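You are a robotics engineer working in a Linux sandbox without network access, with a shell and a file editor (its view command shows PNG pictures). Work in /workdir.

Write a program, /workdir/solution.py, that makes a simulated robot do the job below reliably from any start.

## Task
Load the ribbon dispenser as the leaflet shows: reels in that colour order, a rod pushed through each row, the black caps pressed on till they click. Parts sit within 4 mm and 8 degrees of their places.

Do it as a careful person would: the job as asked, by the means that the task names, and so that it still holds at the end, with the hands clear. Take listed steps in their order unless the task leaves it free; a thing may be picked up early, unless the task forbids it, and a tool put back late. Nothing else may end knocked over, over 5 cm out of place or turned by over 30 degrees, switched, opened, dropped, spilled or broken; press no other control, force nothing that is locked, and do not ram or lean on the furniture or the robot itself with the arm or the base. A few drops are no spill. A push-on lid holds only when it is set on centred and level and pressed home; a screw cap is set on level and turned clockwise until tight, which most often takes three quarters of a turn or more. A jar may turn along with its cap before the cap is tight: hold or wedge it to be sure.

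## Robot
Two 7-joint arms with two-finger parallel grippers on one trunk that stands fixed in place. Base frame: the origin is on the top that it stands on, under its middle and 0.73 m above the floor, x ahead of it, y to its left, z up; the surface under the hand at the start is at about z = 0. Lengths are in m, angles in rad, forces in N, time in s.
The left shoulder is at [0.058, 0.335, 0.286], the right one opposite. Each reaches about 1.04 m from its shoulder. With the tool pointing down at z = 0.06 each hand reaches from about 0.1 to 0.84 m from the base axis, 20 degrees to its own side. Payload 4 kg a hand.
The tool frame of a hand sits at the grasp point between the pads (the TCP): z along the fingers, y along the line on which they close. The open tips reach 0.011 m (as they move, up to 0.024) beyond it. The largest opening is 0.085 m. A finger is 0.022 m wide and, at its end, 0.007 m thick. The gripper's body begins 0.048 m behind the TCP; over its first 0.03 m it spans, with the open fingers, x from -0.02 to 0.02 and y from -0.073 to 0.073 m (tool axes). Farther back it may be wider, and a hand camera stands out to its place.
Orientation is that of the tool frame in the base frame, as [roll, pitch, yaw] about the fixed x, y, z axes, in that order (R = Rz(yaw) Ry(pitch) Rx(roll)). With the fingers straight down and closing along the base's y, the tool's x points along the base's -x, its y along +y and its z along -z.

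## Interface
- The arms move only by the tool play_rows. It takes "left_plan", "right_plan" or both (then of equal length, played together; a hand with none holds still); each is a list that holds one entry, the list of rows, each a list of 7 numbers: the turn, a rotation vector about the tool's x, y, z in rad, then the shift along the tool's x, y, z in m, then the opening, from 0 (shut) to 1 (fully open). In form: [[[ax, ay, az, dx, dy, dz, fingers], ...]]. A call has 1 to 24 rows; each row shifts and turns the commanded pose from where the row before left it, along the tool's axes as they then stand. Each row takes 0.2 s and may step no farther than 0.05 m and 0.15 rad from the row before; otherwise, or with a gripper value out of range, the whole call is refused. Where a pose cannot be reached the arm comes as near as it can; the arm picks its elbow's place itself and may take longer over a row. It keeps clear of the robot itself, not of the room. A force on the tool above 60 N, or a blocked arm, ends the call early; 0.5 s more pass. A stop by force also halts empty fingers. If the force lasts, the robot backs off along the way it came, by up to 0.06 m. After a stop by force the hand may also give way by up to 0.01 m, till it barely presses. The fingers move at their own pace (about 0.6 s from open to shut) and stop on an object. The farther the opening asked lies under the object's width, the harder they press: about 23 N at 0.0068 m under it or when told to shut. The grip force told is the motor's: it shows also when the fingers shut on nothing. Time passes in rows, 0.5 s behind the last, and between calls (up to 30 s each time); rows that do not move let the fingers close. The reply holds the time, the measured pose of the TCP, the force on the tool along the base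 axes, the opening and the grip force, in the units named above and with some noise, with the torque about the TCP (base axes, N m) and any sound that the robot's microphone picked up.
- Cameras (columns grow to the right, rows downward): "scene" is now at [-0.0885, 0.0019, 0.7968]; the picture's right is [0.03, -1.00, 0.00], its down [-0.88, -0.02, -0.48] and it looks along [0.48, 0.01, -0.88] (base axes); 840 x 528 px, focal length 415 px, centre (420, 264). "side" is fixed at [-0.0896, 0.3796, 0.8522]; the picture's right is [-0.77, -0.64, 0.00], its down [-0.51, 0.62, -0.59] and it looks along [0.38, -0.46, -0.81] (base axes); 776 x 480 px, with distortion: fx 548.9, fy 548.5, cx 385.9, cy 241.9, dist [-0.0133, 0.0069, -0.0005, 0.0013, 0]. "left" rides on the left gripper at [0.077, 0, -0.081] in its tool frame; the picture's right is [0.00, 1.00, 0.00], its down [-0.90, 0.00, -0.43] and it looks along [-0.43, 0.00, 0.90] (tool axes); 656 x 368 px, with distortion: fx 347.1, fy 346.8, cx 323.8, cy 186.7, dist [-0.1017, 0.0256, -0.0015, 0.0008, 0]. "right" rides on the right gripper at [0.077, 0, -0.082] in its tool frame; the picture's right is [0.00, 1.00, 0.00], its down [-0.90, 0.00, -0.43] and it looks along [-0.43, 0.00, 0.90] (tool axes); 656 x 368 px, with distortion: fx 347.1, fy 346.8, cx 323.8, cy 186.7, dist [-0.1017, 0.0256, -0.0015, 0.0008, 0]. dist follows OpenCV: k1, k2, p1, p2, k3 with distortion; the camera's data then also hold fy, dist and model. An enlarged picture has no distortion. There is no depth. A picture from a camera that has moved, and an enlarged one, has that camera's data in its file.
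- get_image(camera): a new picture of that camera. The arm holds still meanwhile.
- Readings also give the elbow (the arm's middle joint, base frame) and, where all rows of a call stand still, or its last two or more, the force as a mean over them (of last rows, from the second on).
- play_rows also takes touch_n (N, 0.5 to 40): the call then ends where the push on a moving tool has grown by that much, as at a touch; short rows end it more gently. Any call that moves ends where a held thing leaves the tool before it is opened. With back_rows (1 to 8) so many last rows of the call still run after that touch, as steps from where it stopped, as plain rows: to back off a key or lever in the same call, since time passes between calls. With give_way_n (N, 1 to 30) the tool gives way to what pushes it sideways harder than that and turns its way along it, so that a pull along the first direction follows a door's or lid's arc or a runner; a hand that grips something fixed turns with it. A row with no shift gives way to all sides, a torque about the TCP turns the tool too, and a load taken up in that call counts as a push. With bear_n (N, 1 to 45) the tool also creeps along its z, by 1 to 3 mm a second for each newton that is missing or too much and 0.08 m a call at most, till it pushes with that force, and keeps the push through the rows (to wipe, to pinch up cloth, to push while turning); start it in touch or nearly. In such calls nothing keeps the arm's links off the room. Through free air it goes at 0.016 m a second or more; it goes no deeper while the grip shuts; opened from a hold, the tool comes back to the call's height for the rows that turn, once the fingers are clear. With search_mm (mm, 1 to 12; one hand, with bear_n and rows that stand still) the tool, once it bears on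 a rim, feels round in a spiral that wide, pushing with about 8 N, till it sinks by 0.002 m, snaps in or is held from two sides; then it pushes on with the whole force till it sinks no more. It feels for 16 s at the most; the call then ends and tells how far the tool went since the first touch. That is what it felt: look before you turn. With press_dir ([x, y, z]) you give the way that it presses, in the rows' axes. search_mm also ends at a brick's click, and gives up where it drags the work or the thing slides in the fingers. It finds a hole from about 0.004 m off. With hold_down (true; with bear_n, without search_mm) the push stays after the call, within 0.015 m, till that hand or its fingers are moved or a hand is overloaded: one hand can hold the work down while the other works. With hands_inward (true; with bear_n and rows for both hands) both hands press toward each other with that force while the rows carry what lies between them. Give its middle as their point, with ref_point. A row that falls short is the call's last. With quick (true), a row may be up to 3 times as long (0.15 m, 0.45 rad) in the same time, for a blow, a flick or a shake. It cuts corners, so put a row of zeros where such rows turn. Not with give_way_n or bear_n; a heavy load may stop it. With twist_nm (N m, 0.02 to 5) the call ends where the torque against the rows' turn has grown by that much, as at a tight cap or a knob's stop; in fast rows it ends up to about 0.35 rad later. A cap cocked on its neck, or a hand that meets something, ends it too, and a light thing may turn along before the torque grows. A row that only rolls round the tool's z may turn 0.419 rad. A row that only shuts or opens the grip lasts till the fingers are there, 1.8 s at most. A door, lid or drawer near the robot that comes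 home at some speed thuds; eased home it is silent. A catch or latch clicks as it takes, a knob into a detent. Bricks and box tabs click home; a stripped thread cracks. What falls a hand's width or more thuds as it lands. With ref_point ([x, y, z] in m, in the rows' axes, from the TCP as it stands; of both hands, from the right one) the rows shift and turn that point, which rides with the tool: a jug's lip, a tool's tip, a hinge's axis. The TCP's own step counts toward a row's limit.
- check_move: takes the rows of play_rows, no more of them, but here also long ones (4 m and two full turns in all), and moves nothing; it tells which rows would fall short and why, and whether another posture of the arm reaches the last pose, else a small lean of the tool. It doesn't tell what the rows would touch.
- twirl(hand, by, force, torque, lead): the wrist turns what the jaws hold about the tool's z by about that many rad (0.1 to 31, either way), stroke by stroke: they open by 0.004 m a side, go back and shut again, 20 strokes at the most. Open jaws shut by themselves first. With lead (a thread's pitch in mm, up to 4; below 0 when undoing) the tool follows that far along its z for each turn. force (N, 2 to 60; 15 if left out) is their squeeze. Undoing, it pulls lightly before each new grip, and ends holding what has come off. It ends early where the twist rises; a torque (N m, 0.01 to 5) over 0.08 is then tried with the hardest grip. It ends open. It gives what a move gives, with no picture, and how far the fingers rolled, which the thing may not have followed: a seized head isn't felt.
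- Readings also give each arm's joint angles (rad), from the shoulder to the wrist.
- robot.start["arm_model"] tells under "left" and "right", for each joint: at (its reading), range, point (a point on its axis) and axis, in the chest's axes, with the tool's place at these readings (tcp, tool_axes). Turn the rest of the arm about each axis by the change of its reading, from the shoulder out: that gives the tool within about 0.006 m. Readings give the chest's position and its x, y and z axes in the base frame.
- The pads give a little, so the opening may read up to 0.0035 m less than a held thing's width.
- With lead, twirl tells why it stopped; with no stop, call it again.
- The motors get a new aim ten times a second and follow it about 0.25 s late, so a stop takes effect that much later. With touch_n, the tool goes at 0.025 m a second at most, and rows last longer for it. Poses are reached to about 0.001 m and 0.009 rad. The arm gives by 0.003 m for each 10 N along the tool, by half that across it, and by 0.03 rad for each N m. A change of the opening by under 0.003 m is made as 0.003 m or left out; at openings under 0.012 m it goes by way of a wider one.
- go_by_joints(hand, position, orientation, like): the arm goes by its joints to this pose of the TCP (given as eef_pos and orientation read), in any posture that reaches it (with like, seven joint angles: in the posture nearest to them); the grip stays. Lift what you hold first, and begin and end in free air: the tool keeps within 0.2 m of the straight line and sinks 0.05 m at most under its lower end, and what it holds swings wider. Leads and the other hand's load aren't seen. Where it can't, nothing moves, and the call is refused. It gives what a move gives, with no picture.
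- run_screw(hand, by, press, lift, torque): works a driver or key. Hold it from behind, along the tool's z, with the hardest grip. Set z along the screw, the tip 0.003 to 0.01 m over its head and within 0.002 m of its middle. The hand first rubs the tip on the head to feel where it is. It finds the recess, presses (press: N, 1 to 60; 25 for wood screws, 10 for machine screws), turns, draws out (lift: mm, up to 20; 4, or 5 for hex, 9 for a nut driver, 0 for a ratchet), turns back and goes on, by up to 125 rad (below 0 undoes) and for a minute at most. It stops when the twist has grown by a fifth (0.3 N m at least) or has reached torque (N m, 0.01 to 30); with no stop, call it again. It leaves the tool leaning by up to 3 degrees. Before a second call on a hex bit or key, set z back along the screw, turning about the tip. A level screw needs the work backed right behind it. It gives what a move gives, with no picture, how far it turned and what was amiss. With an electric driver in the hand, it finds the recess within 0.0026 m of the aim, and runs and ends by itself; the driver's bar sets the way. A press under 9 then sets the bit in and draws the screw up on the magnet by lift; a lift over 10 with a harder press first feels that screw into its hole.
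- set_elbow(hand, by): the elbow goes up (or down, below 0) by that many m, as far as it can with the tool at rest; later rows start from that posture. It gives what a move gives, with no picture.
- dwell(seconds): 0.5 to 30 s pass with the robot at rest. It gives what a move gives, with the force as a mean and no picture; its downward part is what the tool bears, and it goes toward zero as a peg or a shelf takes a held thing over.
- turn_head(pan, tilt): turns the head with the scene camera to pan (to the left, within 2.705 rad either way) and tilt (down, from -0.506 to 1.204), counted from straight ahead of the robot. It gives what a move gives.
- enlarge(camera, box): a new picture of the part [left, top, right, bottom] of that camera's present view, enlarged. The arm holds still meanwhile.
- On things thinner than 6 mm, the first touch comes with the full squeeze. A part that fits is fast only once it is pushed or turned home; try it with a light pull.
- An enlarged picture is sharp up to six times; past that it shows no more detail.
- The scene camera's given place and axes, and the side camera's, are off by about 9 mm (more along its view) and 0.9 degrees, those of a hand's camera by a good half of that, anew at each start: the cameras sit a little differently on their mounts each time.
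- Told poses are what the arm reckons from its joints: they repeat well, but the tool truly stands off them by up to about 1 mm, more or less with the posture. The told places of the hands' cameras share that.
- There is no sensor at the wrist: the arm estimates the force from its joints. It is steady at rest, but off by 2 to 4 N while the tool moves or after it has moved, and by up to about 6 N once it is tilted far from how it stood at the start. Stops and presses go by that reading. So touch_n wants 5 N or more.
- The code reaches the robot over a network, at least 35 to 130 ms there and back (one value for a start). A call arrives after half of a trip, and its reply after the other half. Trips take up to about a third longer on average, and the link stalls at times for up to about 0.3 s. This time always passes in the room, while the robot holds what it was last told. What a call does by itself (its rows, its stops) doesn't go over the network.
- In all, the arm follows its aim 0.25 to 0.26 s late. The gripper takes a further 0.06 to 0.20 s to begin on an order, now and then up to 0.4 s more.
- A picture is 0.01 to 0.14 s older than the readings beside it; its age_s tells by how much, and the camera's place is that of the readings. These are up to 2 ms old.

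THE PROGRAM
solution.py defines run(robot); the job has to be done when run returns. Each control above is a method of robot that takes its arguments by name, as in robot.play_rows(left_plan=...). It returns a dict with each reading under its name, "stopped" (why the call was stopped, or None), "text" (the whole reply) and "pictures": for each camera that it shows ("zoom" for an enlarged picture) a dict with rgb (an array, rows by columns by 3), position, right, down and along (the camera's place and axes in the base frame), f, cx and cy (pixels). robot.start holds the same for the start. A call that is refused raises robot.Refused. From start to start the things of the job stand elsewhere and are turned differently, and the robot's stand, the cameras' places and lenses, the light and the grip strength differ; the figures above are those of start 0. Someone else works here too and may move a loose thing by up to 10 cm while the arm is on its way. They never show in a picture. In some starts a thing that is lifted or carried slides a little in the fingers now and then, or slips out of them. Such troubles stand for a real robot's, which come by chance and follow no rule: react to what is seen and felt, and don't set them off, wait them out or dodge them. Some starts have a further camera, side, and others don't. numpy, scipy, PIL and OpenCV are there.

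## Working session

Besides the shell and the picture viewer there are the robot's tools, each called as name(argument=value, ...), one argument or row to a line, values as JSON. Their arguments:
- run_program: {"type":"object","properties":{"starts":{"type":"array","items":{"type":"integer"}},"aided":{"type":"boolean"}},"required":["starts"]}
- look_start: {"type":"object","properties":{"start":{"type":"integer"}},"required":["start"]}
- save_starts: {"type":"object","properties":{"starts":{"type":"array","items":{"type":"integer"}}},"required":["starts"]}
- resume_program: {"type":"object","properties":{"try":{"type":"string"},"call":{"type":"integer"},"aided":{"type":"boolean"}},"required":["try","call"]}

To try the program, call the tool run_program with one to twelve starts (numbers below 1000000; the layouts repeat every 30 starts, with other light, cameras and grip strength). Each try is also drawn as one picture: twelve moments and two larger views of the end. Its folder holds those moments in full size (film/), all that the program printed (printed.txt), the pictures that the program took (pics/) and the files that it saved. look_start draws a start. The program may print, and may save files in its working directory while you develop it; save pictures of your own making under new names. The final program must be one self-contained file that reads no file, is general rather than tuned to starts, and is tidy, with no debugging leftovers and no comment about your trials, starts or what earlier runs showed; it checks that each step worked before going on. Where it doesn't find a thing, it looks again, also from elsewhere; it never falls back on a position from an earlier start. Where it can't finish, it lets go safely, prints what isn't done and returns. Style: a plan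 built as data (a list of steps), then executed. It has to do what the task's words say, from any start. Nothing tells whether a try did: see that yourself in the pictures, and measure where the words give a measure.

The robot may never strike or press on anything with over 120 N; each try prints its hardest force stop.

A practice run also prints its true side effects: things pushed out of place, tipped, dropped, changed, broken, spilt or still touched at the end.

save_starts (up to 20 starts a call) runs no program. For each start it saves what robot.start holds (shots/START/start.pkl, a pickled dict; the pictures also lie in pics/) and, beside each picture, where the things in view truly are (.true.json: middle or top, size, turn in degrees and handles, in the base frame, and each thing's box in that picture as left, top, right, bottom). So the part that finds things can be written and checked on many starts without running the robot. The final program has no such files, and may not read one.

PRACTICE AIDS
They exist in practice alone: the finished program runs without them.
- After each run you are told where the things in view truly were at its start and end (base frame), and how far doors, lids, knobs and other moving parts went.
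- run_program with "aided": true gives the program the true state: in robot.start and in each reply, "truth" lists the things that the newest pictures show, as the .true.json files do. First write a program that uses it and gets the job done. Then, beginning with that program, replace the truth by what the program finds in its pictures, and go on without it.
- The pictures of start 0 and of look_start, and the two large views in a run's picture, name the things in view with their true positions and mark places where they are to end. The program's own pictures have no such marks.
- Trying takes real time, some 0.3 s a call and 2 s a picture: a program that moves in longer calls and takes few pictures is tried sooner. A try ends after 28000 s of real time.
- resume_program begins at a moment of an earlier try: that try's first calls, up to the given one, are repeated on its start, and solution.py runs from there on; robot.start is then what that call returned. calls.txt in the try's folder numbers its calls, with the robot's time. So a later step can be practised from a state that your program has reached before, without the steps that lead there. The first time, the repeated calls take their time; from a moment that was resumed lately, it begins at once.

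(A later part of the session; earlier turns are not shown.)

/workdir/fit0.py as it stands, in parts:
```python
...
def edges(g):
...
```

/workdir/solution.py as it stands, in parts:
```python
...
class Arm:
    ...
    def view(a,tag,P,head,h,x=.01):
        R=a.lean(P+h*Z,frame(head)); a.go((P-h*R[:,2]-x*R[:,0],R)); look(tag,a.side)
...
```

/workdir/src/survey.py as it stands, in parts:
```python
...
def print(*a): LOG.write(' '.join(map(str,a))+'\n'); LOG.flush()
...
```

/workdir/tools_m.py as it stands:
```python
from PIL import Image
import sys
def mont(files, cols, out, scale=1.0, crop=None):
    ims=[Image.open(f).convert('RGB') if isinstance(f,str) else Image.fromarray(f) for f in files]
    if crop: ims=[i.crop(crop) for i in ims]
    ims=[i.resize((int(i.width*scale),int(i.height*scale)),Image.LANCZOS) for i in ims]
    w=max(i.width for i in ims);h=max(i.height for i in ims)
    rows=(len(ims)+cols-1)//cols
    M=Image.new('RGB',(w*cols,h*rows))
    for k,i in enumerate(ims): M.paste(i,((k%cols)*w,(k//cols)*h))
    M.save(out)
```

```bash
cd /workdir; cat > ds.py <<'E'
import pickle,glob,numpy as np
FILES=sorted(glob.glob('/workdir/runs/014*/data.pkl'))+['/workdir/runs/013_start36/data.pkl']
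def load(i):
    d=pickle.load(open(FILES[i],'rb')); d.setdefault('D',np.array([.285,-.12,0])); return d
E
python3 - <<'E'
from ds import *
from tools_m import mont
d=load(7); print([k for k in d]); print({k:v for k,v in d['z_disp'].items() if k not in('rgb','truth')}); print({k:v for k,v in d['l_cal0'].items() if k not in('rgb','truth')})
mont([d[k]['rgb'] for k in ['l_cal0','l_cal1','l_cal3','l_yellow0','l_yellow1','l_orange1','l_purple1','l_cap0','l_cap1','r_cal2','r_rod0','r_rod1']],3,'v/a.png',0.8)
import cv2
ims=[]
for i in range(8):
    d=load(i); ims+= [d['l_cap1']['rgb'][40:240,228:428],d['l_cap0']['rgb'][40:240,228:428],d['z_cap']['rgb'][164:364,270:470]]
mont(ims,6,'v/b.png',1.2)
E
```

```text
['scene', 'z_disp', 'z_left', 'z_right', 'z_leaf', 'z_rod', 'z_cap', 'l_cal0', 'l_cal1', 'l_cal2', 'l_cal3', 'l_yellow0', 'l_yellow1', 'l_orange0', 'l_orange1', 'l_purple0', 'l_purple1', 'l_green0', 'l_green1', 'l_cap0', 'l_cap1', 'r_cal0', 'r_cal1', 'r_cal2', 'r_cal3', 'r_rod0', 'r_rod1', 'D']
{'position': array([-0.0911, -0.    ,  0.7945]), 'right': array([ 1.e-04, -1.e+00,  0.e+00]), 'down': array([-8.914e-01, -1.000e-04, -4.532e-01]), 'along': array([ 4.532e-01,  1.000e-04, -8.914e-01]), 'f': 2213.9, 'cx': 104.7, 'cy': 246.4, 'age_s': 0.05, 'pose': {'left': (None, None, None), 'right': (None, None, None)}}
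{'position': array([ 0.285 , -0.1958,  0.2433]), 'right': array([-1.0e+00, -4.1e-03, -7.0e-04]), 'down': array([-0.004 ,  0.9029,  0.4299]), 'along': array([-0.0012,  0.4299, -0.9029]), 'f': 347.1, 'cx': 323.8, 'cy': 186.7, 'fy': 346.8, 'dist': array([-0.1017,  0.0256, -0.0015,  0.0008,  0.    ]), 'model': 'radial', 'age_s': 0.045, 'pose': {'left': (None, None, None), 'right': (None, None, None)}}
```

View /workdir/v/a.png

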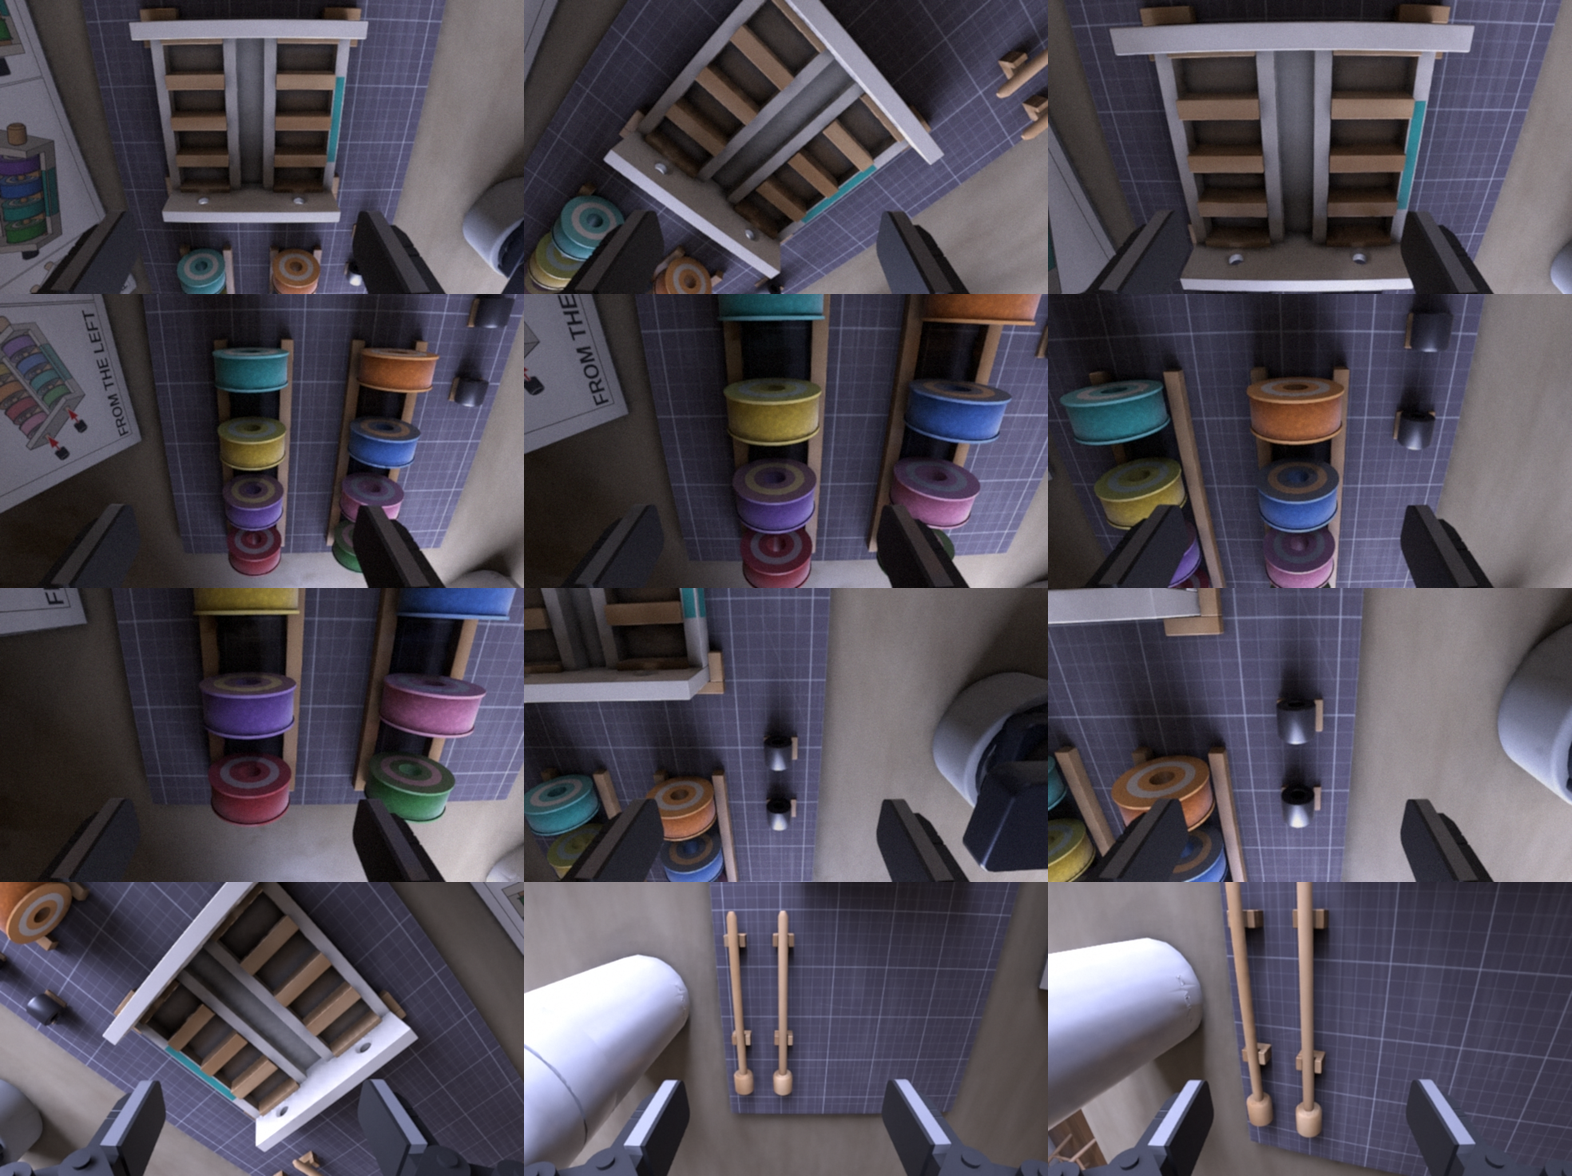

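View /workdir/v/b.png

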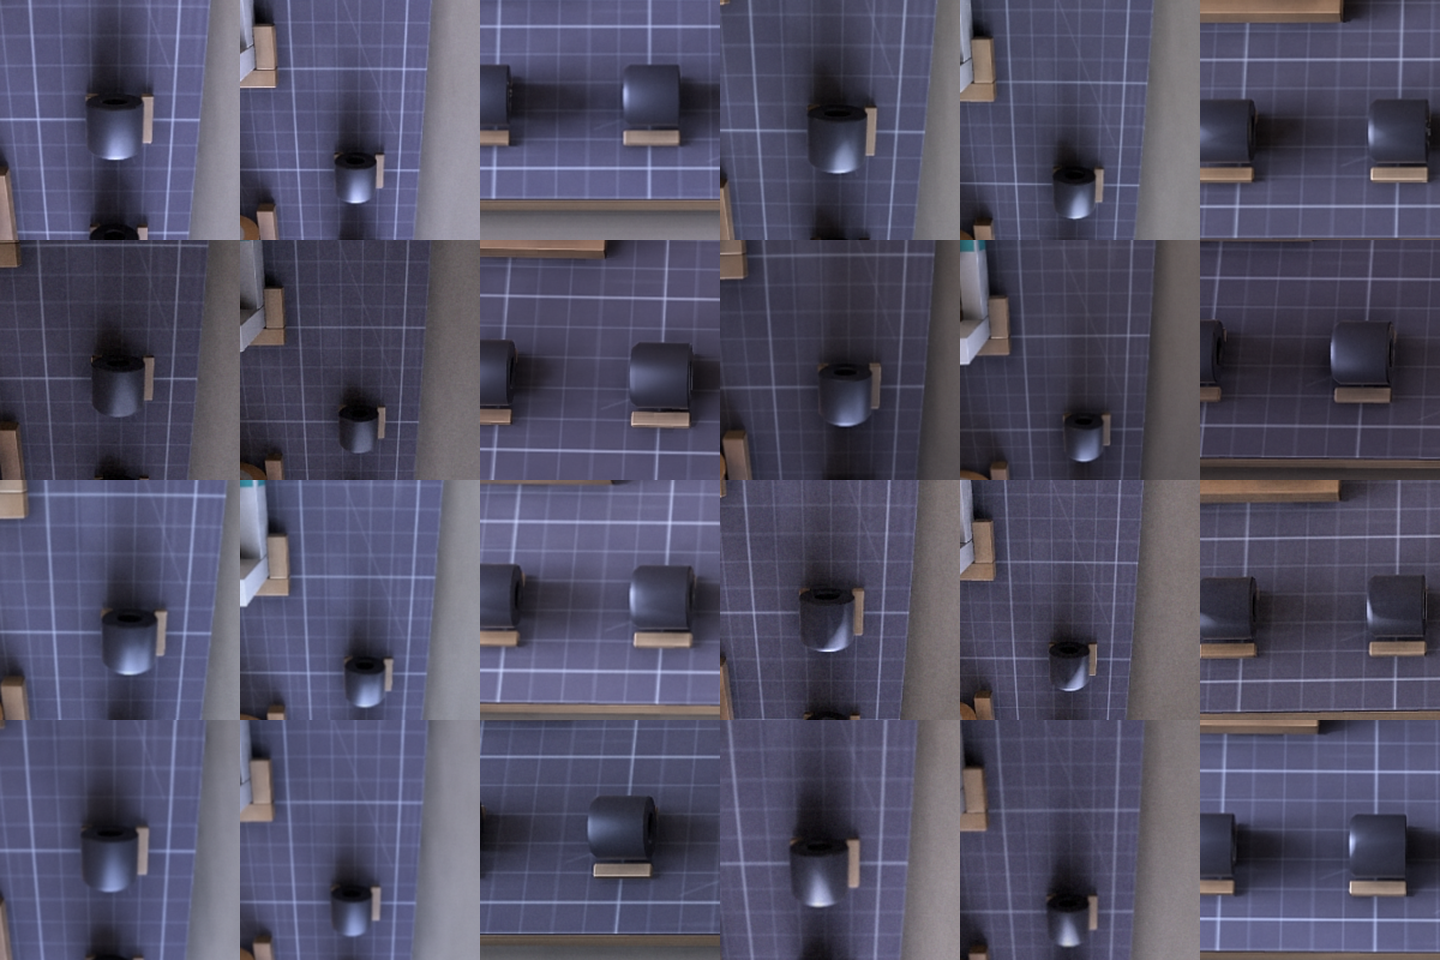

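```bash
mkdir -p /workdir/parts; cd /workdir; cat > parts/a_base.py <<'E'
"""Load the ribbon dispenser: reels in the leaflet's order, two rods, two caps.

Lengths are in metres and angles in radians. The dispenser's frame has its origin on the
table under its middle, x away from the robot and y along the rods, from head to cap.
"""
from dataclasses import dataclass, field

import cv2
import numpy as np
from scipy.optimize import least_squares, linear_sum_assignment
from scipy.spatial.transform import Rotation

X, Y, Z = np.eye(3)


class Trouble(Exception):
    """An action did not come out as meant; the step may be tried again."""


# ---------------------------------------------------------------- geometry

def turn(vector):
    return Rotation.from_rotvec(vector).as_matrix()


def rotvec(matrix):
    return Rotation.from_matrix(matrix).as_rotvec()


def norm(v):
    return np.linalg.norm(v, axis=-1)


def unit(v):
    return v / (norm(v)[..., None] + 1e-12)


def flat(v):
    return v * [1, 1, 0]


def heading(angle):
    return np.array([np.cos(angle), np.sin(angle), 0.0])


def angle_between(a, b):
    return np.arccos(np.clip(unit(a) @ unit(b), -1, 1))


def frame(x, z=-Z):
    """Axes with this x, and z as near to the given one as it can be."""
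    x = unit(x)
    z = unit(z - (z @ x) * x)
    return np.column_stack([x, np.cross(z, x), z])


def swing(a, b):
    """The shortest rotation that takes direction a to direction b."""
    return turn(unit(np.cross(a, b)) * angle_between(a, b))


def box(x, y, z):
    return np.sort([x, y, z], axis=1).T


def box_distance(points, boxes):
    """Signed distance of each point from the nearest of the boxes."""
    out = np.maximum(boxes[:, 0] - points[:, None], points[:, None] - boxes[:, 1])
    return (norm(np.maximum(out, 0)) + np.minimum(out.max(2), 0)).min(1)


def hidden(points, eye, boxes):
    """Which of the points a box hides from the eye."""
    ray = eye - points + 1e-9
    start = points + 0.0008 * unit(ray)
    near = (boxes[:, 0] + 1e-4 - start[:, None]) / ray[:, None]
    far = (boxes[:, 1] - 1e-4 - start[:, None]) / ray[:, None]
    enter, leave = np.minimum(near, far).max(2), np.maximum(near, far).min(2)
    return ((leave > np.maximum(enter, 0)) & (enter < 1)).any(1)


E
cat > parts/b_view.py <<'E'
# ---------------------------------------------------------------- pictures

def sample(image, uv):
    """Bilinear values of an image at pixel places of any shape; zero outside it."""
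    points = np.asarray(uv, np.float32).reshape(-1, 2)
    grid = np.resize(points, (len(points) // 1024 + 1, 1024, 2))
    values = cv2.remap(image, grid, None, cv2.INTER_LINEAR)
    return values.reshape(-1, *image.shape[2:])[:len(points)].reshape(uv.shape[:-1] + image.shape[2:])


def blur(image, sigma):
    return cv2.GaussianBlur(image, (0, 0), sigma)


def peaks(score, count, apart):
    """The highest places of a map as (value, row, column), at least so many cells apart."""
    score, found = score.copy(), []
    for _ in range(count):
        row, column = np.unravel_index(np.argmax(score), score.shape)
        found.append((score[row, column], row, column))
        cv2.circle(score, (int(column), int(row)), apart, float(score.min()), -1)
    return found


@dataclass
class Camera:
    """What is learnt about a camera: how it sits off its told place, and its picture of grey."""
    name: str
    mount: np.ndarray = field(default_factory=lambda: np.zeros(6))
    grey: np.ndarray = field(default_factory=lambda: np.ones(3))


class View:
    """One picture and the geometry of the camera that took it."""

    def __init__(self, picture, camera):
        self.camera = camera
        self.rgb = np.asarray(picture["rgb"], np.float32)
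        self.tone = blur(np.sqrt(self.rgb + 4), 0.9)
        self.size = np.array(self.rgb.shape[1::-1])
        self.told_eye = np.array(picture["position"], float)
        u, _, vt = np.linalg.svd(np.array([picture[k] for k in ("right", "down", "along")], float).T)
        self.told_axes = u @ vt
        self.focal = np.array([picture["f"], picture.get("fy", picture["f"])], float)
        self.centre = np.array([picture["cx"], picture["cy"]], float) - 0.5
        self.lens = np.array(picture.get("dist", np.zeros(5)), float)

    @property
    def eye(self):
        return self.told_eye + self.told_axes @ self.camera.mount[:3]

    @property
    def axes(self):
        return self.told_axes @ turn(self.camera.mount[3:])

    def project(self, points):
        local = (points - self.eye) @ self.axes
        xy = local[..., :2] / np.maximum(local[..., 2:], 0.005)
        if self.lens.any():
            k1, k2, p1, p2 = self.lens[:4]
            x, y = xy[..., 0], xy[..., 1]
            r2 = np.minimum(x * x + y * y, 3)
            xy = xy * (1 + k1 * r2 + k2 * r2 * r2)[..., None] + np.stack(
                [2 * p1 * x * y + p2 * (r2 + 2 * x * x), 2 * p2 * x * y + p1 * (r2 + 2 * y * y)], -1)
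        return xy * self.focal + self.centre

    def ray(self, uv):
        xy = cv2.undistortPoints(np.array([[(uv - self.centre) / self.focal]], float), np.eye(3), self.lens)
        return unit(self.axes @ [*xy[0, 0], 1])

    def on_level(self, uv, z):
        ray = self.ray(uv)
        return self.eye + ray * (z - self.eye[2]) / ray[2]

    def inside(self, uv, margin=3):
        return ((uv >= margin) & (uv <= self.size - 1 - margin)).all(-1)

    def scale(self, point):
        """Pixels per metre at that point."""
        return self.focal[0] / ((point - self.eye) @ self.axes[:, 2])

    def nearest_edges(self, uv, normal, span):
        """For each place, the offset of the best edge along its normal, and whether there is one."""
        steps = np.arange(-span - 1, span + 1.01, 0.5)
        tangent = normal[:, ::-1] * [-1, 1]
        line = uv[:, None] + steps[:, None] * normal[:, None]
        profile = sum(sample(self.tone, line + k * tangent[:, None]) for k in range(-2, 3)) / 5
        slope, steps = norm(profile[:, 2:] - profile[:, :-2]), steps[1:-1]
        best = np.clip(np.argmax(slope * np.exp(-0.5 * (steps / span) ** 2), 1), 1, len(steps) - 2)
        a, b, c = (slope[np.arange(len(uv)), best + k] for k in (-1, 0, 1))
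        offset = steps[best] + 0.25 * np.clip((a - c) / np.minimum(a - 2 * b + c, -1e-6), -2, 2)
        return offset, (b >= np.maximum(a, c)) & (b > 0.2)


def plane_grid(origin, u, v, half_u, half_v, cell):
    """Points of a plane, rows along u and columns along v."""
    a, b = np.arange(-half_u, half_u, cell), np.arange(-half_v, half_v, cell)
    return origin + a[:, None, None] * u + b[None, :, None] * v


E
cat > parts/c_dispenser.py <<'E'
# ---------------------------------------------------------------- the dispenser

BOARD_Z, WALL_Z, AXLE_Z = 0.012, 0.060, 0.042
ROW_X, PITCH, WALL_IN, WALL_OUT = 0.040, 0.0318, 0.063, 0.073
WALLS = [box((-0.07, 0.07), (s * WALL_IN, s * WALL_OUT), (BOARD_Z, WALL_Z)) for s in (1, -1)]
RAILS = [box((s * a, s * b), (-WALL_IN, WALL_IN), (BOARD_Z, 0.0284))
         for s in (1, -1) for a, b in ((0.0102, 0.0187), (0.062, 0.0706))]
DIVIDERS = [box((s * 0.0187, s * 0.0615), (k * PITCH - 0.0053, k * PITCH + 0.0053), (BOARD_Z, 0.0336))
            for s in (1, -1) for k in (-1, 0, 1)]
SOLIDS = np.array(WALLS + RAILS + DIVIDERS)


def top_edges(boxes, along_x, along_y):
    """Points on the upper edges of boxes, each with the direction of its edge."""
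    return [(np.where(np.arange(3) == axis, low + t * (high - low), [*corner[:2], high[2]]), np.eye(3)[axis])
            for low, high in boxes for axis, count in enumerate((along_x, along_y))
            for corner in (low, high) for t in (np.arange(count) + 1) / (count + 1)]


EDGE_POINTS, EDGE_WAYS = map(np.array, zip(*top_edges(WALLS, 18, 3), *top_edges(RAILS, 0, 14),
                                           *top_edges(DIVIDERS, 5, 0)))


class Dispenser:
    """Where the dispenser stands, as x, y and yaw."""

    def __init__(self, place):
        self.place = np.array(place, float)

    @property
    def axes(self):
        return turn(self.place[2] * Z)

    def at(self, local):
        return np.asarray(local) @ self.axes.T + flat(self.place)

    def local(self, points):
        return (points - flat(self.place)) @ self.axes

    def edges_in(self, view, span, cover):
        """The model's edge points that the view should show, with the edges found near them."""
        points = self.at(EDGE_POINTS)
        uv = view.project(points)
        normal = unit(view.project(self.at(EDGE_POINTS + 1e-4 * EDGE_WAYS)) - uv)[:, ::-1] * [-1, 1]
        shown = view.inside(uv, 5) & ~hidden(EDGE_POINTS, self.local(view.eye), SOLIDS) & ~cover(points, view)
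        index = np.flatnonzero(shown)
        offset, found = view.nearest_edges(uv[index], normal[index], max(2, span * view.scale(points.mean(0))))
        return index[found], (uv[index] + offset[:, None] * normal[index])[found], normal[index][found], len(index)

    def fit(self, views, spans, place_sigma, mount_sigma=(0, 0), cover=lambda points, view: False):
        """Fits the place, and the mount of the views' camera, to the edges. Tells how many agree."""
        camera = views[0].camera
        sigma = np.r_[place_sigma, place_sigma, 5 * place_sigma, np.repeat(mount_sigma, 3)]
        first, x = np.r_[self.place, camera.mount], np.zeros(9)

        def misses(x):
            self.place, camera.mount = np.split(first + x * sigma, [3])
            return np.concatenate([((v.project(self.at(EDGE_POINTS[i])) - uv) * n).sum(1) / v.scale(flat(self.place))
                                   for v, (i, uv, n, _) in zip(views, seen)])

        for span in spans:
            seen = [self.edges_in(view, span, cover) for view in views]
            miss = misses(x)
            slope = np.array([(misses(x + 1e-3 * e) - miss) / 1e-3 for e in np.eye(9)]).T
            step = np.zeros(9)
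            for _ in range(8):
                weight = 1 / (1 + ((miss + slope @ step) / max(0.0002, span / 5)) ** 2) / 0.0004 ** 2
                step = -np.linalg.solve(slope.T @ (slope * weight[:, None]) + np.eye(9), slope.T @ (weight * miss) + x)
            x = x + step
            miss = misses(x)
        return np.sum(abs(miss) < 0.0006) / max(40, sum(entry[3] for entry in seen))

    def grey(self, views):
        """The colour in which these views show the grey tops of the walls."""
        points = self.at([[x, y, WALL_Z] for x in np.linspace(-0.06, 0.06, 13) for y in (-0.068, 0.068)])
        values = [sample(v.rgb, uv)[v.inside(uv)] for v in views for uv in [v.project(points)]]
        return np.median(np.concatenate(values), 0) + 1


def dispenser_guesses(view):
    """Places where the view shows two pale bars as long and as far apart as the walls."""
    pale, cell, found = np.log(blur(view.rgb.min(2), 0.7) + 10), 0.002, []
    for yaw in np.radians(np.arange(-45, 46, 3)):
        grid = plane_grid(np.array([0.38, 0, WALL_Z]), heading(yaw), heading(yaw + np.pi / 2), 0.45, 0.6, cell)
        top = sample(pale, view.project(grid))
        ridge = np.clip(top - np.maximum(np.roll(top, 9, 1), np.roll(top, -9, 1)), -0.2, 0.5)
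        beyond = cv2.blur(ridge, (3, 9))
        bar = cv2.blur(ridge, (3, 69)) - 0.1 * (np.roll(beyond, 41, 0) + np.roll(beyond, -41, 0))
        score = np.minimum(np.roll(bar, 34, 1), np.roll(bar, -34, 1))
        found += [(value, *grid[row, column, :2], yaw) for value, row, column in peaks(score, 3, 25)]
    guesses = []
    for _, *place in sorted(found, reverse=True):
        if all(norm(np.subtract(place, other)[:2]) > 0.05 for other in guesses):
            guesses.append(place)
    return guesses[:3]


E
cat > mk.py <<'E'
import glob,sys
def source(upto='z'):
    return ''.join(open(f).read() for f in sorted(glob.glob('/workdir/parts/*.py')) if f.split('/')[-1][0]<=upto)
if __name__=='__main__':
    open('/workdir/core.py','w').write(source())
E
cat > t3.py <<'E'
import time,pickle,ds
from core import *
np.set_printoptions(precision=1,suppress=True,linewidth=200)
import sys
if 'all' in sys.argv:
  import json
  for i in range(30):
    s=pickle.load(open(f'shots/{i}/start.pkl','rb')); T=json.load(open(f'shots/{i}/pics/000_scene.true.json'))
    T=T if isinstance(T,list) else T.get('things',T)
    y=[t for t in T if 'yellow' in t['name']][0]; D=np.array(y.get('centre',y.get('middle')))-[.052,.212,.036]
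    g=dispenser_guesses(View(s['pictures']['scene'],Camera('scene'))); print(i,(np.array(g[0])-flat(D))*1000,end=';')
cal={}
for i in range(len(ds.FILES)):
    d=ds.load(i); t0=time.time(); cams={k:Camera(k) for k in('scene','left','right')}
    g=dispenser_guesses(View(d['scene'],cams['scene'])); D=Dispenser(g[0]); e0=(D.place-d['D'])*1000
    zs=[View(d['z_disp'],cams['scene'])]
    a=D.fit(zs,[.008,.005,.003,.002,.001],.02,(.006,.01)); e1=(D.place-d['D'])*1000; out=[]
    Ds={}
    for side in('left','right'):
        vs=[View(d[side[0]+'_cal%d'%k],cams[side]) for k in range(4)]
        H=Dispenser(d['D']*[1,1,0]+[.001,0,0]); b=H.fit(vs,[.008,.006,.004,.003,.002,.001,.001],.02,(.004,.008)); cams[side].grey=H.grey(vs); Ds[side]=H
        out+=[round(b,2),(H.place-d['D'])*1000,cams[side].mount*1000,cams[side].grey]
    cams['scene'].mount=np.zeros(6); H=Ds['left']
    # scene mount against the left hand's dispenser
    v=zs[0]; D=Dispenser(g[0]); D.fit(zs,[.008,.005,.003,.002],.02); p=v.project(D.at([0,0,.04])); cams['scene'].mount[3:]=v.told_axes.T@rotvec(swing(v.ray(p),unit(H.at([0,0,.04])-v.eye)))
    a2=H.fit(zs,[.004,.003,.002,.001,.001],0,(.006,.01)); cams['scene'].grey=H.grey(zs)
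    print('\n',i,e0,round(a,2),e1,round(a2,2),cams['scene'].mount*1000,cams['scene'].grey,round(time.time()-t0,1)); print('    ',*out[:4]); print('    ',*out[4:]); cal[i]=(cams,Ds)
pickle.dump(cal,open('cal.pkl','wb'))
E
python3 mk.py; python3 t3.py all
```

```text
0 [-11.  22.   0.];1 [-4.2 -8.5 52.4];2 [ 5. -4.  0.];3 [-11. -14.   0.];4 [ 5. -4.  0.];5 [ 7.   8.1 52.4];6 [-7. -2.  0.];7 [-12.6  -1.   52.4];8 [ 5. 12.  0.];9 [3. 0. 0.];10 [7. 4. 0.];11 [13.4  9.7 52.4];12 [-0.4  7.  52.4];13 [ 0.9 -6.4 52.4];14 [-10.1   0.5  52.4];15 [-2.2 15.5 52.4];16 [-0.3  5.  52.4];17 [ 4.9 19.3 52.4];18 [-0.4 19.6 52.4];19 [ -3. -10.   0.];20 [ 1.1  5.7 52.4];21 [-9.  6.  0.];22 [ 1.5  7.1 52.4];23 [-10.6  -0.9  52.4];24 [-4.  -1.2 52.4];25 [ 2.5  1.1 52.4];26 [-2.3  5.5 52.4];27 [ 8.6 -0.6 52.4];28 [-1. -2.  0.];29 [-16.8  14.1  52.4];
 0 [  5.1   7.9 -52.4] 0.76 [13.6  1.1 -2.1] 0.79 [ -0.9   5.6 -12.2   0.6   3.9  -0.6] [196.1 200.  228.7] 0.6
     0.32 [ 3.1 -0.1 -3. ] [ -2.1  -3.6   3.  -19.5  -1.3  -0.9] [63.9 60.5 80.3]
     0.73 [-0.1 -0.1  2.7] [-4.9  0.7  3.9 -0.7  5.   5.6] [199.2 202.7 232.5]

 1 [-1.1 -6.5 52.4] 0.77 [-2.7 -4.1 -0.5] 0.79 [-4.3  1.7 11.6  5.2 -2.2  7.3] [189.2 188.3 207.1] 0.6
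     0.81 [ 1.3 -0.7 -6.7] [ 0.6  2.9 12.9  6.7 -6.6 -2.3] [177.4 180.7 200.8]
     0.71 [ 0.5  0.1 -2.1] [-1.5 -8.3  1.6 -2.6 -2.9 -0.5] [157.3 161.5 181.1]

 2 [-5. -6.  0.] 0.86 [ -7.2  -3.3 -17.9] 0.84 [  4.3   6.5  24.9   8.6  -9.3 -16.1] [179.6 175.6 198.5] 0.6
     0.79 [-0.2 -0.8  1. ] [ 0.3  3.1 -3.2  1.6 -3.4 -2.4] [150.7 149.4 164.9]
     0.63 [-0.8 -0.8  6.2] [-0.9 -0.3 -1.7 -9.3  3.5  1.2] [158.1 143.5 159.9]

 3 [3. 4. 0.] 0.81 [13.1  4.2 -5.5] 0.8 [  7.8  11.6  -4.7  10.6  -1.8 -15.8] [198.1 190.2 214.3] 0.6
     0.74 [-0.2 -0.7 11. ] [-3.2 -0.5 -3.7  8.3 -3.7 -4.7] [178.  177.9 200.4]
     0.69 [-0.4  0.4  2.2] [-1.4 -1.2 -1.5  1.  -9.6 -4.5] [175.6 173.8 193.9]

 4 [3. 0. 0.] 0.78 [ 8.9 -0.3 -9.7] 0.77 [ 1.1 11.5  3.  11.3 -2.5  0.1] [225.7 225.7 241.7] 0.6
     0.77 [-0.4 -1.  -8.9] [-3.3 -5.3  3.8 -2.4 -4.6  1.4] [209.3 218.1 246.2]
     0.73 [-0.3 -0.6  9.5] [-2.4  2.2 -6.5 12.4 -4.1 -4.3] [232.8 248.8 255.8]

 5 [-5. -2.  0.] 0.77 [11.7  4.8  5.4] 0.8 [  2.6   8.4 -11.5   9.9  -8.2  12.7] [199.7 193.6 208.4] 0.7
     0.78 [-0.9  0.6 -1.3] [ 3.2  4.2  1.   3.8  5.5 -1.3] [181.3 178.3 199.4]
     0.71 [-1.4  0.2 -1.3] [ 2.3  1.   1.7 -6.1  7.9  3.4] [179.5 171.9 187.4]

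 6 [ 4.9 10.  52.4] 0.8 [8.8 9.  0.2] 0.8 [ 4.1 14.3  8.1  9.7  6.   2.6] [174.4 179.6 201.5] 0.6
     0.71 [-0.2  1.  -5.2] [ 3.   3.6  8.6  5.3 -6.5 -3.2] [197.3 204.4 239.6]
     0.74 [-0.3  0.9 -3. ] [ 0.5  2.   1.2 -5.8 -3.   0.1] [189.3 191.9 213.6]

 7 [-9.1  4.4 52.4] 0.26 [-19.8  -2.3   1.4] 0.61 [  2.1  -3.9  -0.6   5.5  -2.2 -15.2] [189.5 193.5 221.1] 0.6
     0.67 [ 1.  -0.4  8.1] [ 5.4 -0.9 11.7  9.7 -2.2 -3.3] [166.4 163.5 184.8]
     0.64 [0.5 0.3 5. ] [-2.   2.  -1.5 11.1  3.4  0.9] [173.6 171.8 196.3]
```

```bash
cd /workdir; python3 - <<'E'
s=open('parts/b_view.py').read()
s=s.replace('''    def nearest_edges(self, uv, normal, span):''','''    def edge_strength(self, uv, normal, width=1.0):
        """From 0 to 1, how clearly an edge with that normal runs through each place."""
        slope = norm(sample(self.tone, uv + width * normal) - sample(self.tone, uv - width * normal))
        return slope / (slope + 1.0) * self.inside(uv)

    def best_shift(self, uv, normal, span):
        """The shift of a whole outline that lays it best on the picture's edges."""
        steps = np.linspace(-span, span, 31)
        shifts = np.stack(np.meshgrid(steps, steps), -1).reshape(-1, 1, 2)
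        return shifts[np.argmax(self.edge_strength(uv + shifts, normal, max(1, span / 15)).sum(1))]

    def nearest_edges(self, uv, normal, span):''')
open('parts/b_view.py','w').write(s)
s=open('parts/c_dispenser.py').read()
s=s.replace('''        offset, found = view.nearest_edges(uv[index], normal[index], max(2, span * view.scale(points.mean(0))))
        return index[found], (uv[index] + offset[:, None] * normal[index])[found], normal[index][found], len(index)
''','''        uv, normal, scale = uv[index], normal[index], view.scale(points.mean(0))
        if span > EDGE_SPAN:
            uv = uv + view.best_shift(uv, normal, span * scale)
        offset, found = view.nearest_edges(uv, normal, max(2, min(span, EDGE_SPAN) * scale))
        return index[found], (uv + offset[:, None] * normal)[found], normal[found], len(index)
''').replace("SOLIDS = np.array(WALLS + RAILS + DIVIDERS)\n","SOLIDS = np.array(WALLS + RAILS + DIVIDERS)\nEDGE_SPAN = 0.0025  # neighbouring edges lie farther apart than twice this\n").replace("max(0.0002, span / 5)","max(0.0002, min(span, EDGE_SPAN) / 4)")
s=s.replace("np.clip(top - np.maximum(np.roll(top, 9, 1), np.roll(top, -9, 1)), -0.2, 0.5)","np.tanh(top - np.maximum(np.roll(top, 9, 1), np.roll(top, -9, 1)))")
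open('parts/c_dispenser.py','w').write(s)
s=open('t3.py').read()
s=s.replace("[.008,.005,.003,.002,.001],.02,(.006,.01)","[.012,.008,.004,.002,.001],.02,(.006,.01)").replace("[.008,.006,.004,.003,.002,.001,.001]","[.02,.01,.005,.002,.002,.001,.001]").replace("[.008,.005,.003,.002],.02)","[.012,.008,.004,.002],.02)")
s=s.replace("        out+=","""        if i==2 and side=='right':
            ims=[]
            for v in vs:
                im=cv2.resize(v.rgb.astype(np.uint8),None,fx=2,fy=2,interpolation=cv2.INTER_CUBIC); ix,uv,n,_=H.edges_in(v,.001,lambda p,v:False); P=v.project(H.at(EDGE_POINTS[ix])); r=((P-uv)*n).sum(1)/v.scale(flat(H.place))
                for p,e in zip(P,r): cv2.circle(im,(int((p[0]*2+.5)*16),int((p[1]*2+.5)*16)),24,(0,255,0) if abs(e)<.0006 else (255,0,0),-1,cv2.LINE_AA,4)
                ims.append(im[:,280:1030])
            from tools_m import mont; mont(ims,2,'v/a.png')
        out+=""")
open('t3.py','w').write(s)
E
python3 mk.py; python3 t3.py all
```

```text
0 [-11.  24.   0.];1 [-2.2 -8.4 52.4];2 [ 0.3 -7.  52.4];3 [-13. -14.   0.];4 [ 3. -4.  0.];5 [ 3. 10.  0.];6 [-5.  0.  0.];7 [-10.6  -0.9  52.4];8 [ 3. 12.  0.];9 [ 3. -2.  0.];10 [5. 2. 0.];11 [ 9.4  9.5 52.4];12 [-2.6  8.9 52.4];13 [-3. -4.  0.];14 [-7.  2.  0.];15 [-4.3 17.3 52.4];16 [3. 4. 0.];17 [ 5. 22.  0.];18 [-2.5 21.4 52.4];19 [-5. -6.  0.];20 [-0.9  5.6 52.4];21 [-9.  4.  0.];22 [1. 8. 0.];23 [-10.6  -0.9  52.4];24 [ 1. -2.  0.];25 [1. 2. 0.];26 [-3.  8.  0.];27 [9. 0. 0.];28 [-3. -2.  0.];29 [-14.8  14.2  52.4];
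 0 [5. 8. 0.] 0.76 [13.5  1.1 -1.7] 0.78 [ -8.5   7.6 -13.7   0.3   1.5  -0.8] [196.2 200.  228.8] 1.1
     0.48 [ 0.6  9.6 -2.2] [ 0.6  8.6  8.  -7.2 -2.7 -0.9] [59.3 57.8 77.2]
     0.75 [-0.1 -0.1  1.9] [-4.9  0.8  3.9 -0.3  5.   6.1] [199.3 202.7 232.5]

 1 [-5. -4.  0.] 0.8 [-2.8 -4.2 -0.7] 0.81 [-6.7  6.   8.5  3.8 -4.8  3.6] [189.3 188.3 207.2] 1.1
     0.15 [-4.6  4.  -2.2] [ 7.4 14.7  4.  69.9 -5.3 -4.9] [121.8 118.2 123.7]
     0.7 [ 0.6  0.1 -2.5] [-1.5 -8.2  1.5 -2.4 -2.8 -0.2] [157.3 161.4 181. ]

 2 [-7. -4.  0.] 0.85 [ -7.2  -3.3 -17.7] 0.85 [  4.2   6.9  25.1   9.1  -9.1 -16.6] [179.6 175.6 198.4] 2.1
     0.79 [-0.1 -0.9  1.4] [ 0.3  3.1 -3.2  1.5 -3.5 -2.7] [150.7 149.4 164.9]
     0.64 [-0.8 -0.8  6.5] [-0.9 -0.3 -1.7 -9.1  3.8  1. ] [158.1 143.5 159.9]

 3 [1. 6. 0.] 0.8 [12.7  4.3 -5. ] 0.8 [  9.3  11.9  -4.7  11.   -3.7 -16.4] [198.2 190.2 214.4] 1.1
     0.74 [-0.2 -0.7 11.9] [-3.3 -0.5 -3.7  8.3 -3.4 -5.4] [178.  177.9 200.4]
     0.71 [-0.4  0.4  2.6] [-1.5 -1.2 -1.5  1.2 -9.2 -4.6] [175.6 173.7 194. ]

 4 [-1.  0.  0.] 0.77 [ 8.7 -0.3 -9.7] 0.75 [ 0.7 11.6  3.  11.4 -2.   1.1] [225.6 225.7 241.7] 1.1
     0.78 [-0.4 -1.  -9.9] [-3.3 -5.2  3.8 -2.2 -4.9  2.5] [209.3 218.1 246.2]
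     0.73 [-0.3 -0.6 10.3] [-2.5  2.1 -6.5 12.1 -3.7 -4.8] [232.8 248.9 255.8]

 5 [-5.4 -0.7 52.4] 0.77 [11.8  5.   6.1] 0.79 [  2.4   8.7 -11.3  10.2  -8.1  12. ] [199.6 193.6 208.4] 1.1
     0.78 [-0.9  0.6 -0.6] [ 3.1  4.2  1.   4.   6.  -1.8] [181.3 178.3 199.4]
     0.71 [-1.3  0.2 -1.4] [ 2.2  1.   1.7 -5.9  8.6  3.7] [179.5 171.8 187.4]

 6 [ 5. 10.  0.] 0.82 [ 9.   8.9 -0.3] 0.81 [-3.3 13.9  7.5  8.6  2.6  2.8] [174.6 179.8 201.7] 1.1
     0.47 [-0.8 11.3 -4.7] [ 4.   4.5  8.8 10.4 -7.6 -4.6] [ 79.8  79.7 105.1]
     0.76 [-0.3  0.9 -3.8] [ 0.5  2.   1.2 -5.5 -3.2  0.8] [189.3 192.  213.5]

 7 [-5.  6.  0.] 0.79 [ 2.9 -1.7 -6. ] 0.79 [ -5.7   1.9  -5.5   3.6  -5.8 -13.3] [187.1 190.5 217.6] 1.0
     0.46 [ 0.9 10.4  7.6] [ 5.1 -2.6 11.1  1.3 -1.  -2.7] [57.5 51.4 62.1]
     0.64 [0.5 0.3 5.4] [-2.   2.1 -1.5 11.4  3.6  0.6] [173.6 171.8 196.3]
```

View /workdir/v/a.png

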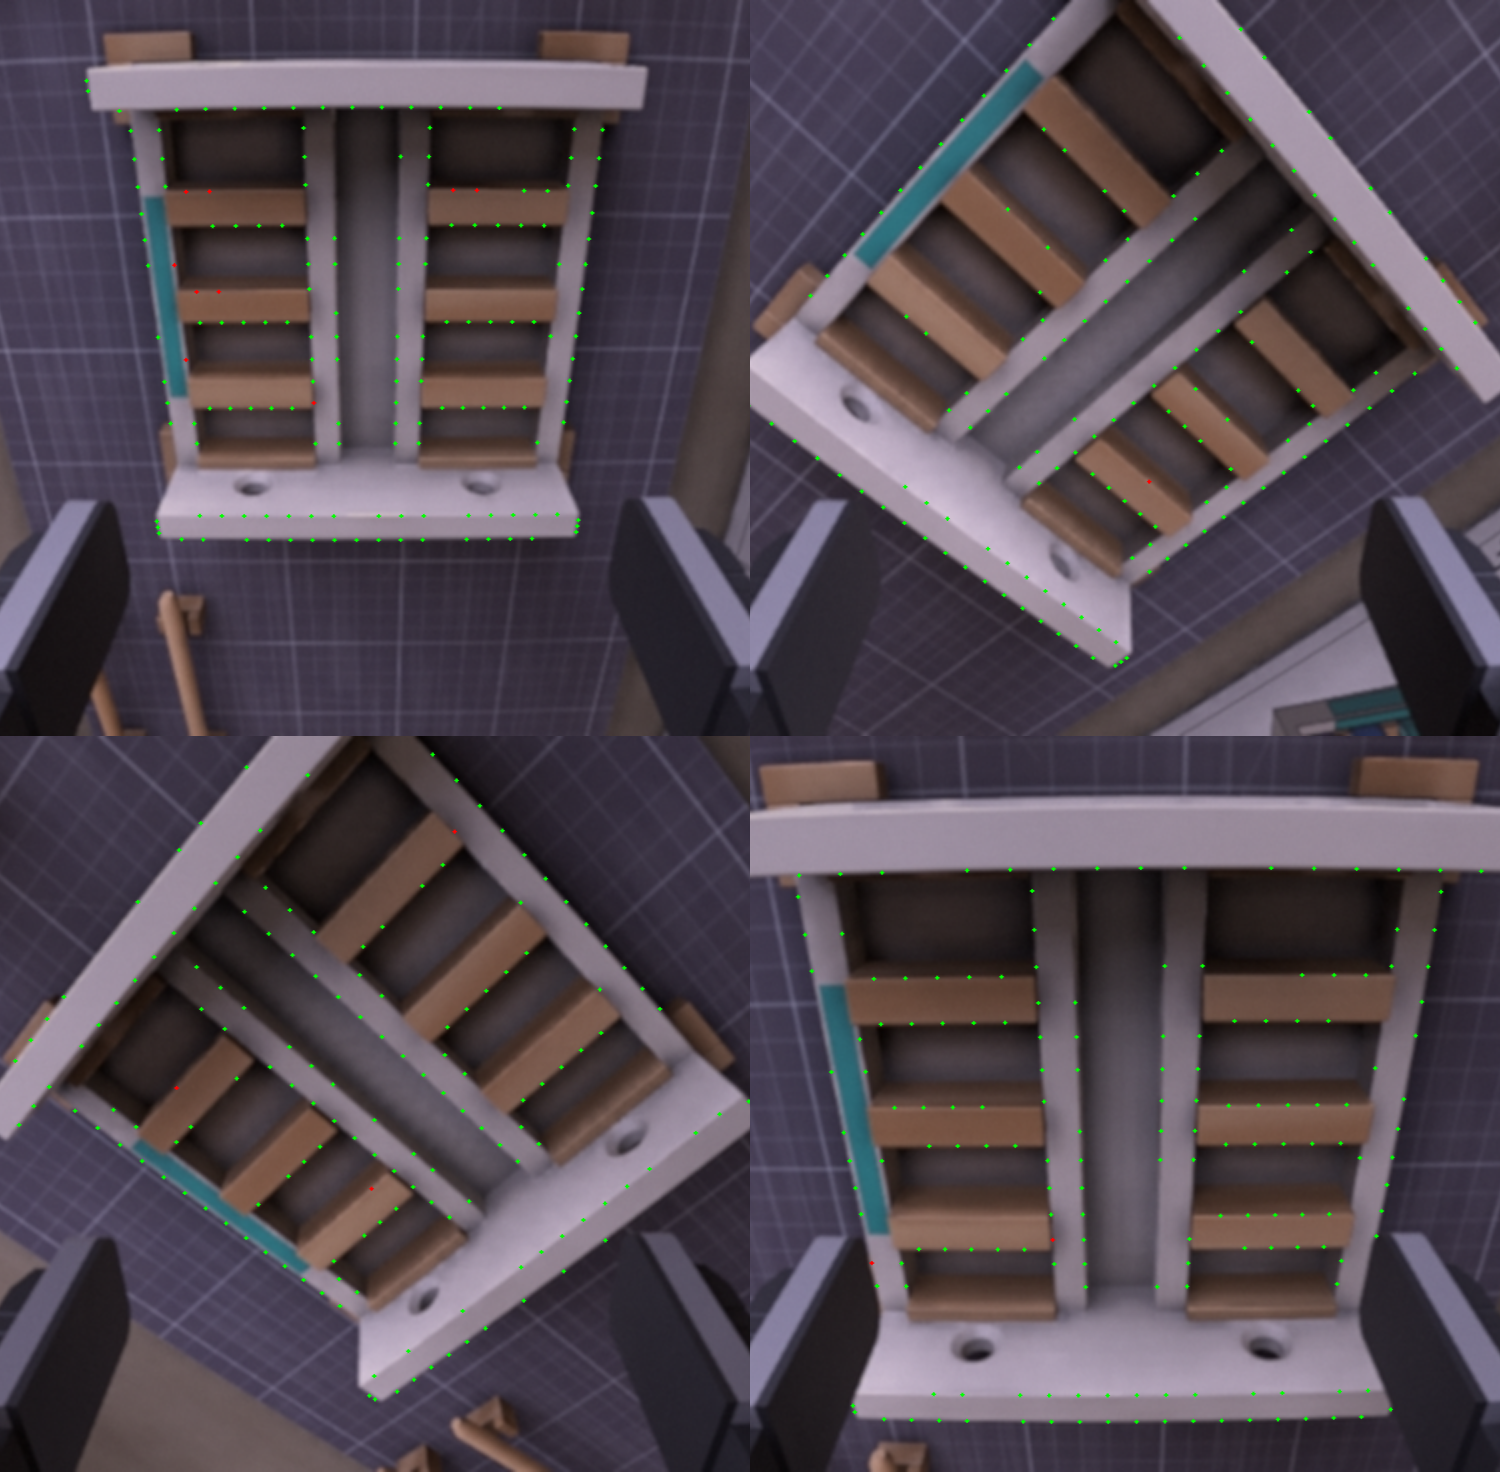

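```bash
cd /workdir; python3 - <<'E'
s=open('parts/b_view.py').read()
a=s.index('    def best_shift'); b=s.index('    def nearest_edges')
s=s[:a]+'''    def best_shift(self, uv, normal, span):
        """The shift that lays the outline of a bright thing best on the picture."""
        steps = np.linspace(-span, span, 31)
        shifts = np.stack(np.meshgrid(steps, steps), -1).reshape(-1, 1, 2)
        light, out = blur(self.tone.mean(2), max(1, span / 20)), max(1.5, span / 12) * normal
        drop = sample(light, uv + shifts - out) - sample(light, uv + shifts + out)
        return shifts[np.argmax((np.tanh(drop) * self.inside(uv + shifts, 6)).sum(1))]

'''+s[b:]
open('parts/b_view.py','w').write(s)
s=open('parts/c_dispenser.py').read()
a=s.index('def top_edges'); b=s.index('EDGE_POINTS, EDGE_WAYS')
s=s[:a]+'''def top_edges(boxes, along_x, along_y):
    """Points on the upper edges of boxes, each with its edge's direction, clockwise from above."""
    return [(np.where(way, low + t * (high - low), [*corner[:2], high[2]]), sense * way)
            for low, high in boxes for way, count, senses in ((X, along_x, (-1, 1)), (Y, along_y, (1, -1)))
            for corner, sense in zip((low, high), senses) for t in (np.arange(count) + 1) / (count + 1)]


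'''+s[b:]
s=s.replace("- uv)[:, ::-1] * [-1, 1]","- uv)[:, ::-1] * [1, -1]")
open('parts/c_dispenser.py','w').write(s)
E
python3 mk.py; python3 t3.py
```

```text
 0 [5. 8. 0.] 0.81 [13.7  0.9 -1.2] 0.78 [  0.3   7.3 -13.8  -0.5   3.6  -2.9] [196.1 199.9 228.6] 1.3
     0.76 [ 0.4 -0.9 -0.3] [ 0.9  8.8  8.3 -7.2 -2.4 -3. ] [194.9 198.5 230.6]
     0.73 [-0.1 -0.1  1.9] [-5.   0.8  3.9 -0.1  5.3  6.2] [199.3 202.7 232.5]

 1 [-5. -4.  0.] 0.81 [-2.4 -3.8 -0.8] 0.8 [-4.7  1.7 11.7  5.3 -1.7  8. ] [189.3 188.3 207.1] 1.2
     0.79 [ 1.3 -0.7 -7.6] [ 0.5  2.7 12.8  6.  -6.3 -1.1] [177.5 180.7 201.1]
     0.7 [ 0.5  0.1 -2.4] [-1.5 -8.2  1.5 -2.2 -3.  -0.3] [157.3 161.6 181. ]

 2 [-7. -4.  0.] 0.85 [ -7.5  -3.1 -17.7] 0.83 [  4.4   6.6  25.    8.7  -9.3 -16.4] [179.7 175.7 198.5] 2.1
     0.79 [-0.1 -0.8  1.3] [ 0.3  3.1 -3.2  1.7 -3.5 -2.6] [150.7 149.5 164.9]
     0.64 [-0.8 -0.8  5.8] [-0.8 -0.3 -1.7 -9.1  3.5  1.1] [158.1 143.5 159.9]

 3 [1. 6. 0.] 0.81 [12.6  4.9 -5.5] 0.79 [  8.4  11.8  -4.7  10.8  -2.5 -16.4] [198.1 190.2 214.4] 1.2
     0.74 [-0.2 -0.7 11.8] [-3.3 -0.5 -3.7  8.1 -3.4 -5.3] [178.  177.9 200.4]
     0.72 [-0.4  0.4  1.7] [-1.4 -1.1 -1.5  1.5 -9.9 -4.2] [175.6 173.8 193.9]

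 4 [-1.  0.  0.] 0.76 [ 8.5 -0.1 -9.8] 0.76 [ 0.7 11.3  2.8 11.1 -2.   0.8] [225.7 225.7 241.7] 1.3
     0.76 [-0.4 -1.  -9.6] [-3.3 -5.3  3.8 -2.5 -4.6  2.2] [209.3 218.1 246.2]
     0.73 [-0.3 -0.6 10.1] [-2.5  2.1 -6.5 12.  -3.8 -4.7] [232.8 248.8 255.8]

 5 [-5.4 -0.7 52.4] 0.79 [11.6  5.   6.1] 0.77 [  2.2   8.6 -11.4  10.   -7.9  12.1] [199.6 193.5 208.4] 1.3
     0.79 [-0.9  0.6 -0.7] [ 3.1  4.2  1.   3.7  6.  -1.8] [181.4 178.3 199.4]
     0.74 [-1.4  0.2 -1.3] [ 2.2  1.   1.6 -6.   8.5  3.7] [179.5 171.8 187.4]

 6 [ 5. 10.  0.] 0.79 [ 8.8  9.  -0.4] 0.8 [ 4.4 14.5  8.2  9.9  5.7  2.6] [174.4 179.5 201.5] 1.3
     0.7 [-0.3  0.9 -5.1] [ 3.2  3.5  8.6  4.8 -7.6 -3.4] [197.3 204.3 239.6]
     0.75 [-0.3  0.9 -3.8] [ 0.5  2.1  1.2 -5.3 -3.2  0.8] [189.3 192.1 213.4]

 7 [-5.  6.  0.] 0.76 [ 2.7 -1.8 -6. ] 0.8 [  2.4   1.6  -5.    3.3  -2.6 -14.1] [187.2 190.7 217.6] 1.2
     0.68 [ 1.  -0.4  8. ] [ 5.4 -0.8 11.7  9.8 -2.2 -3.4] [166.3 163.5 184.7]
     0.64 [0.5 0.3 5. ] [-2.   2.  -1.5 10.9  3.5  0.8] [173.6 171.8 196.3]
```

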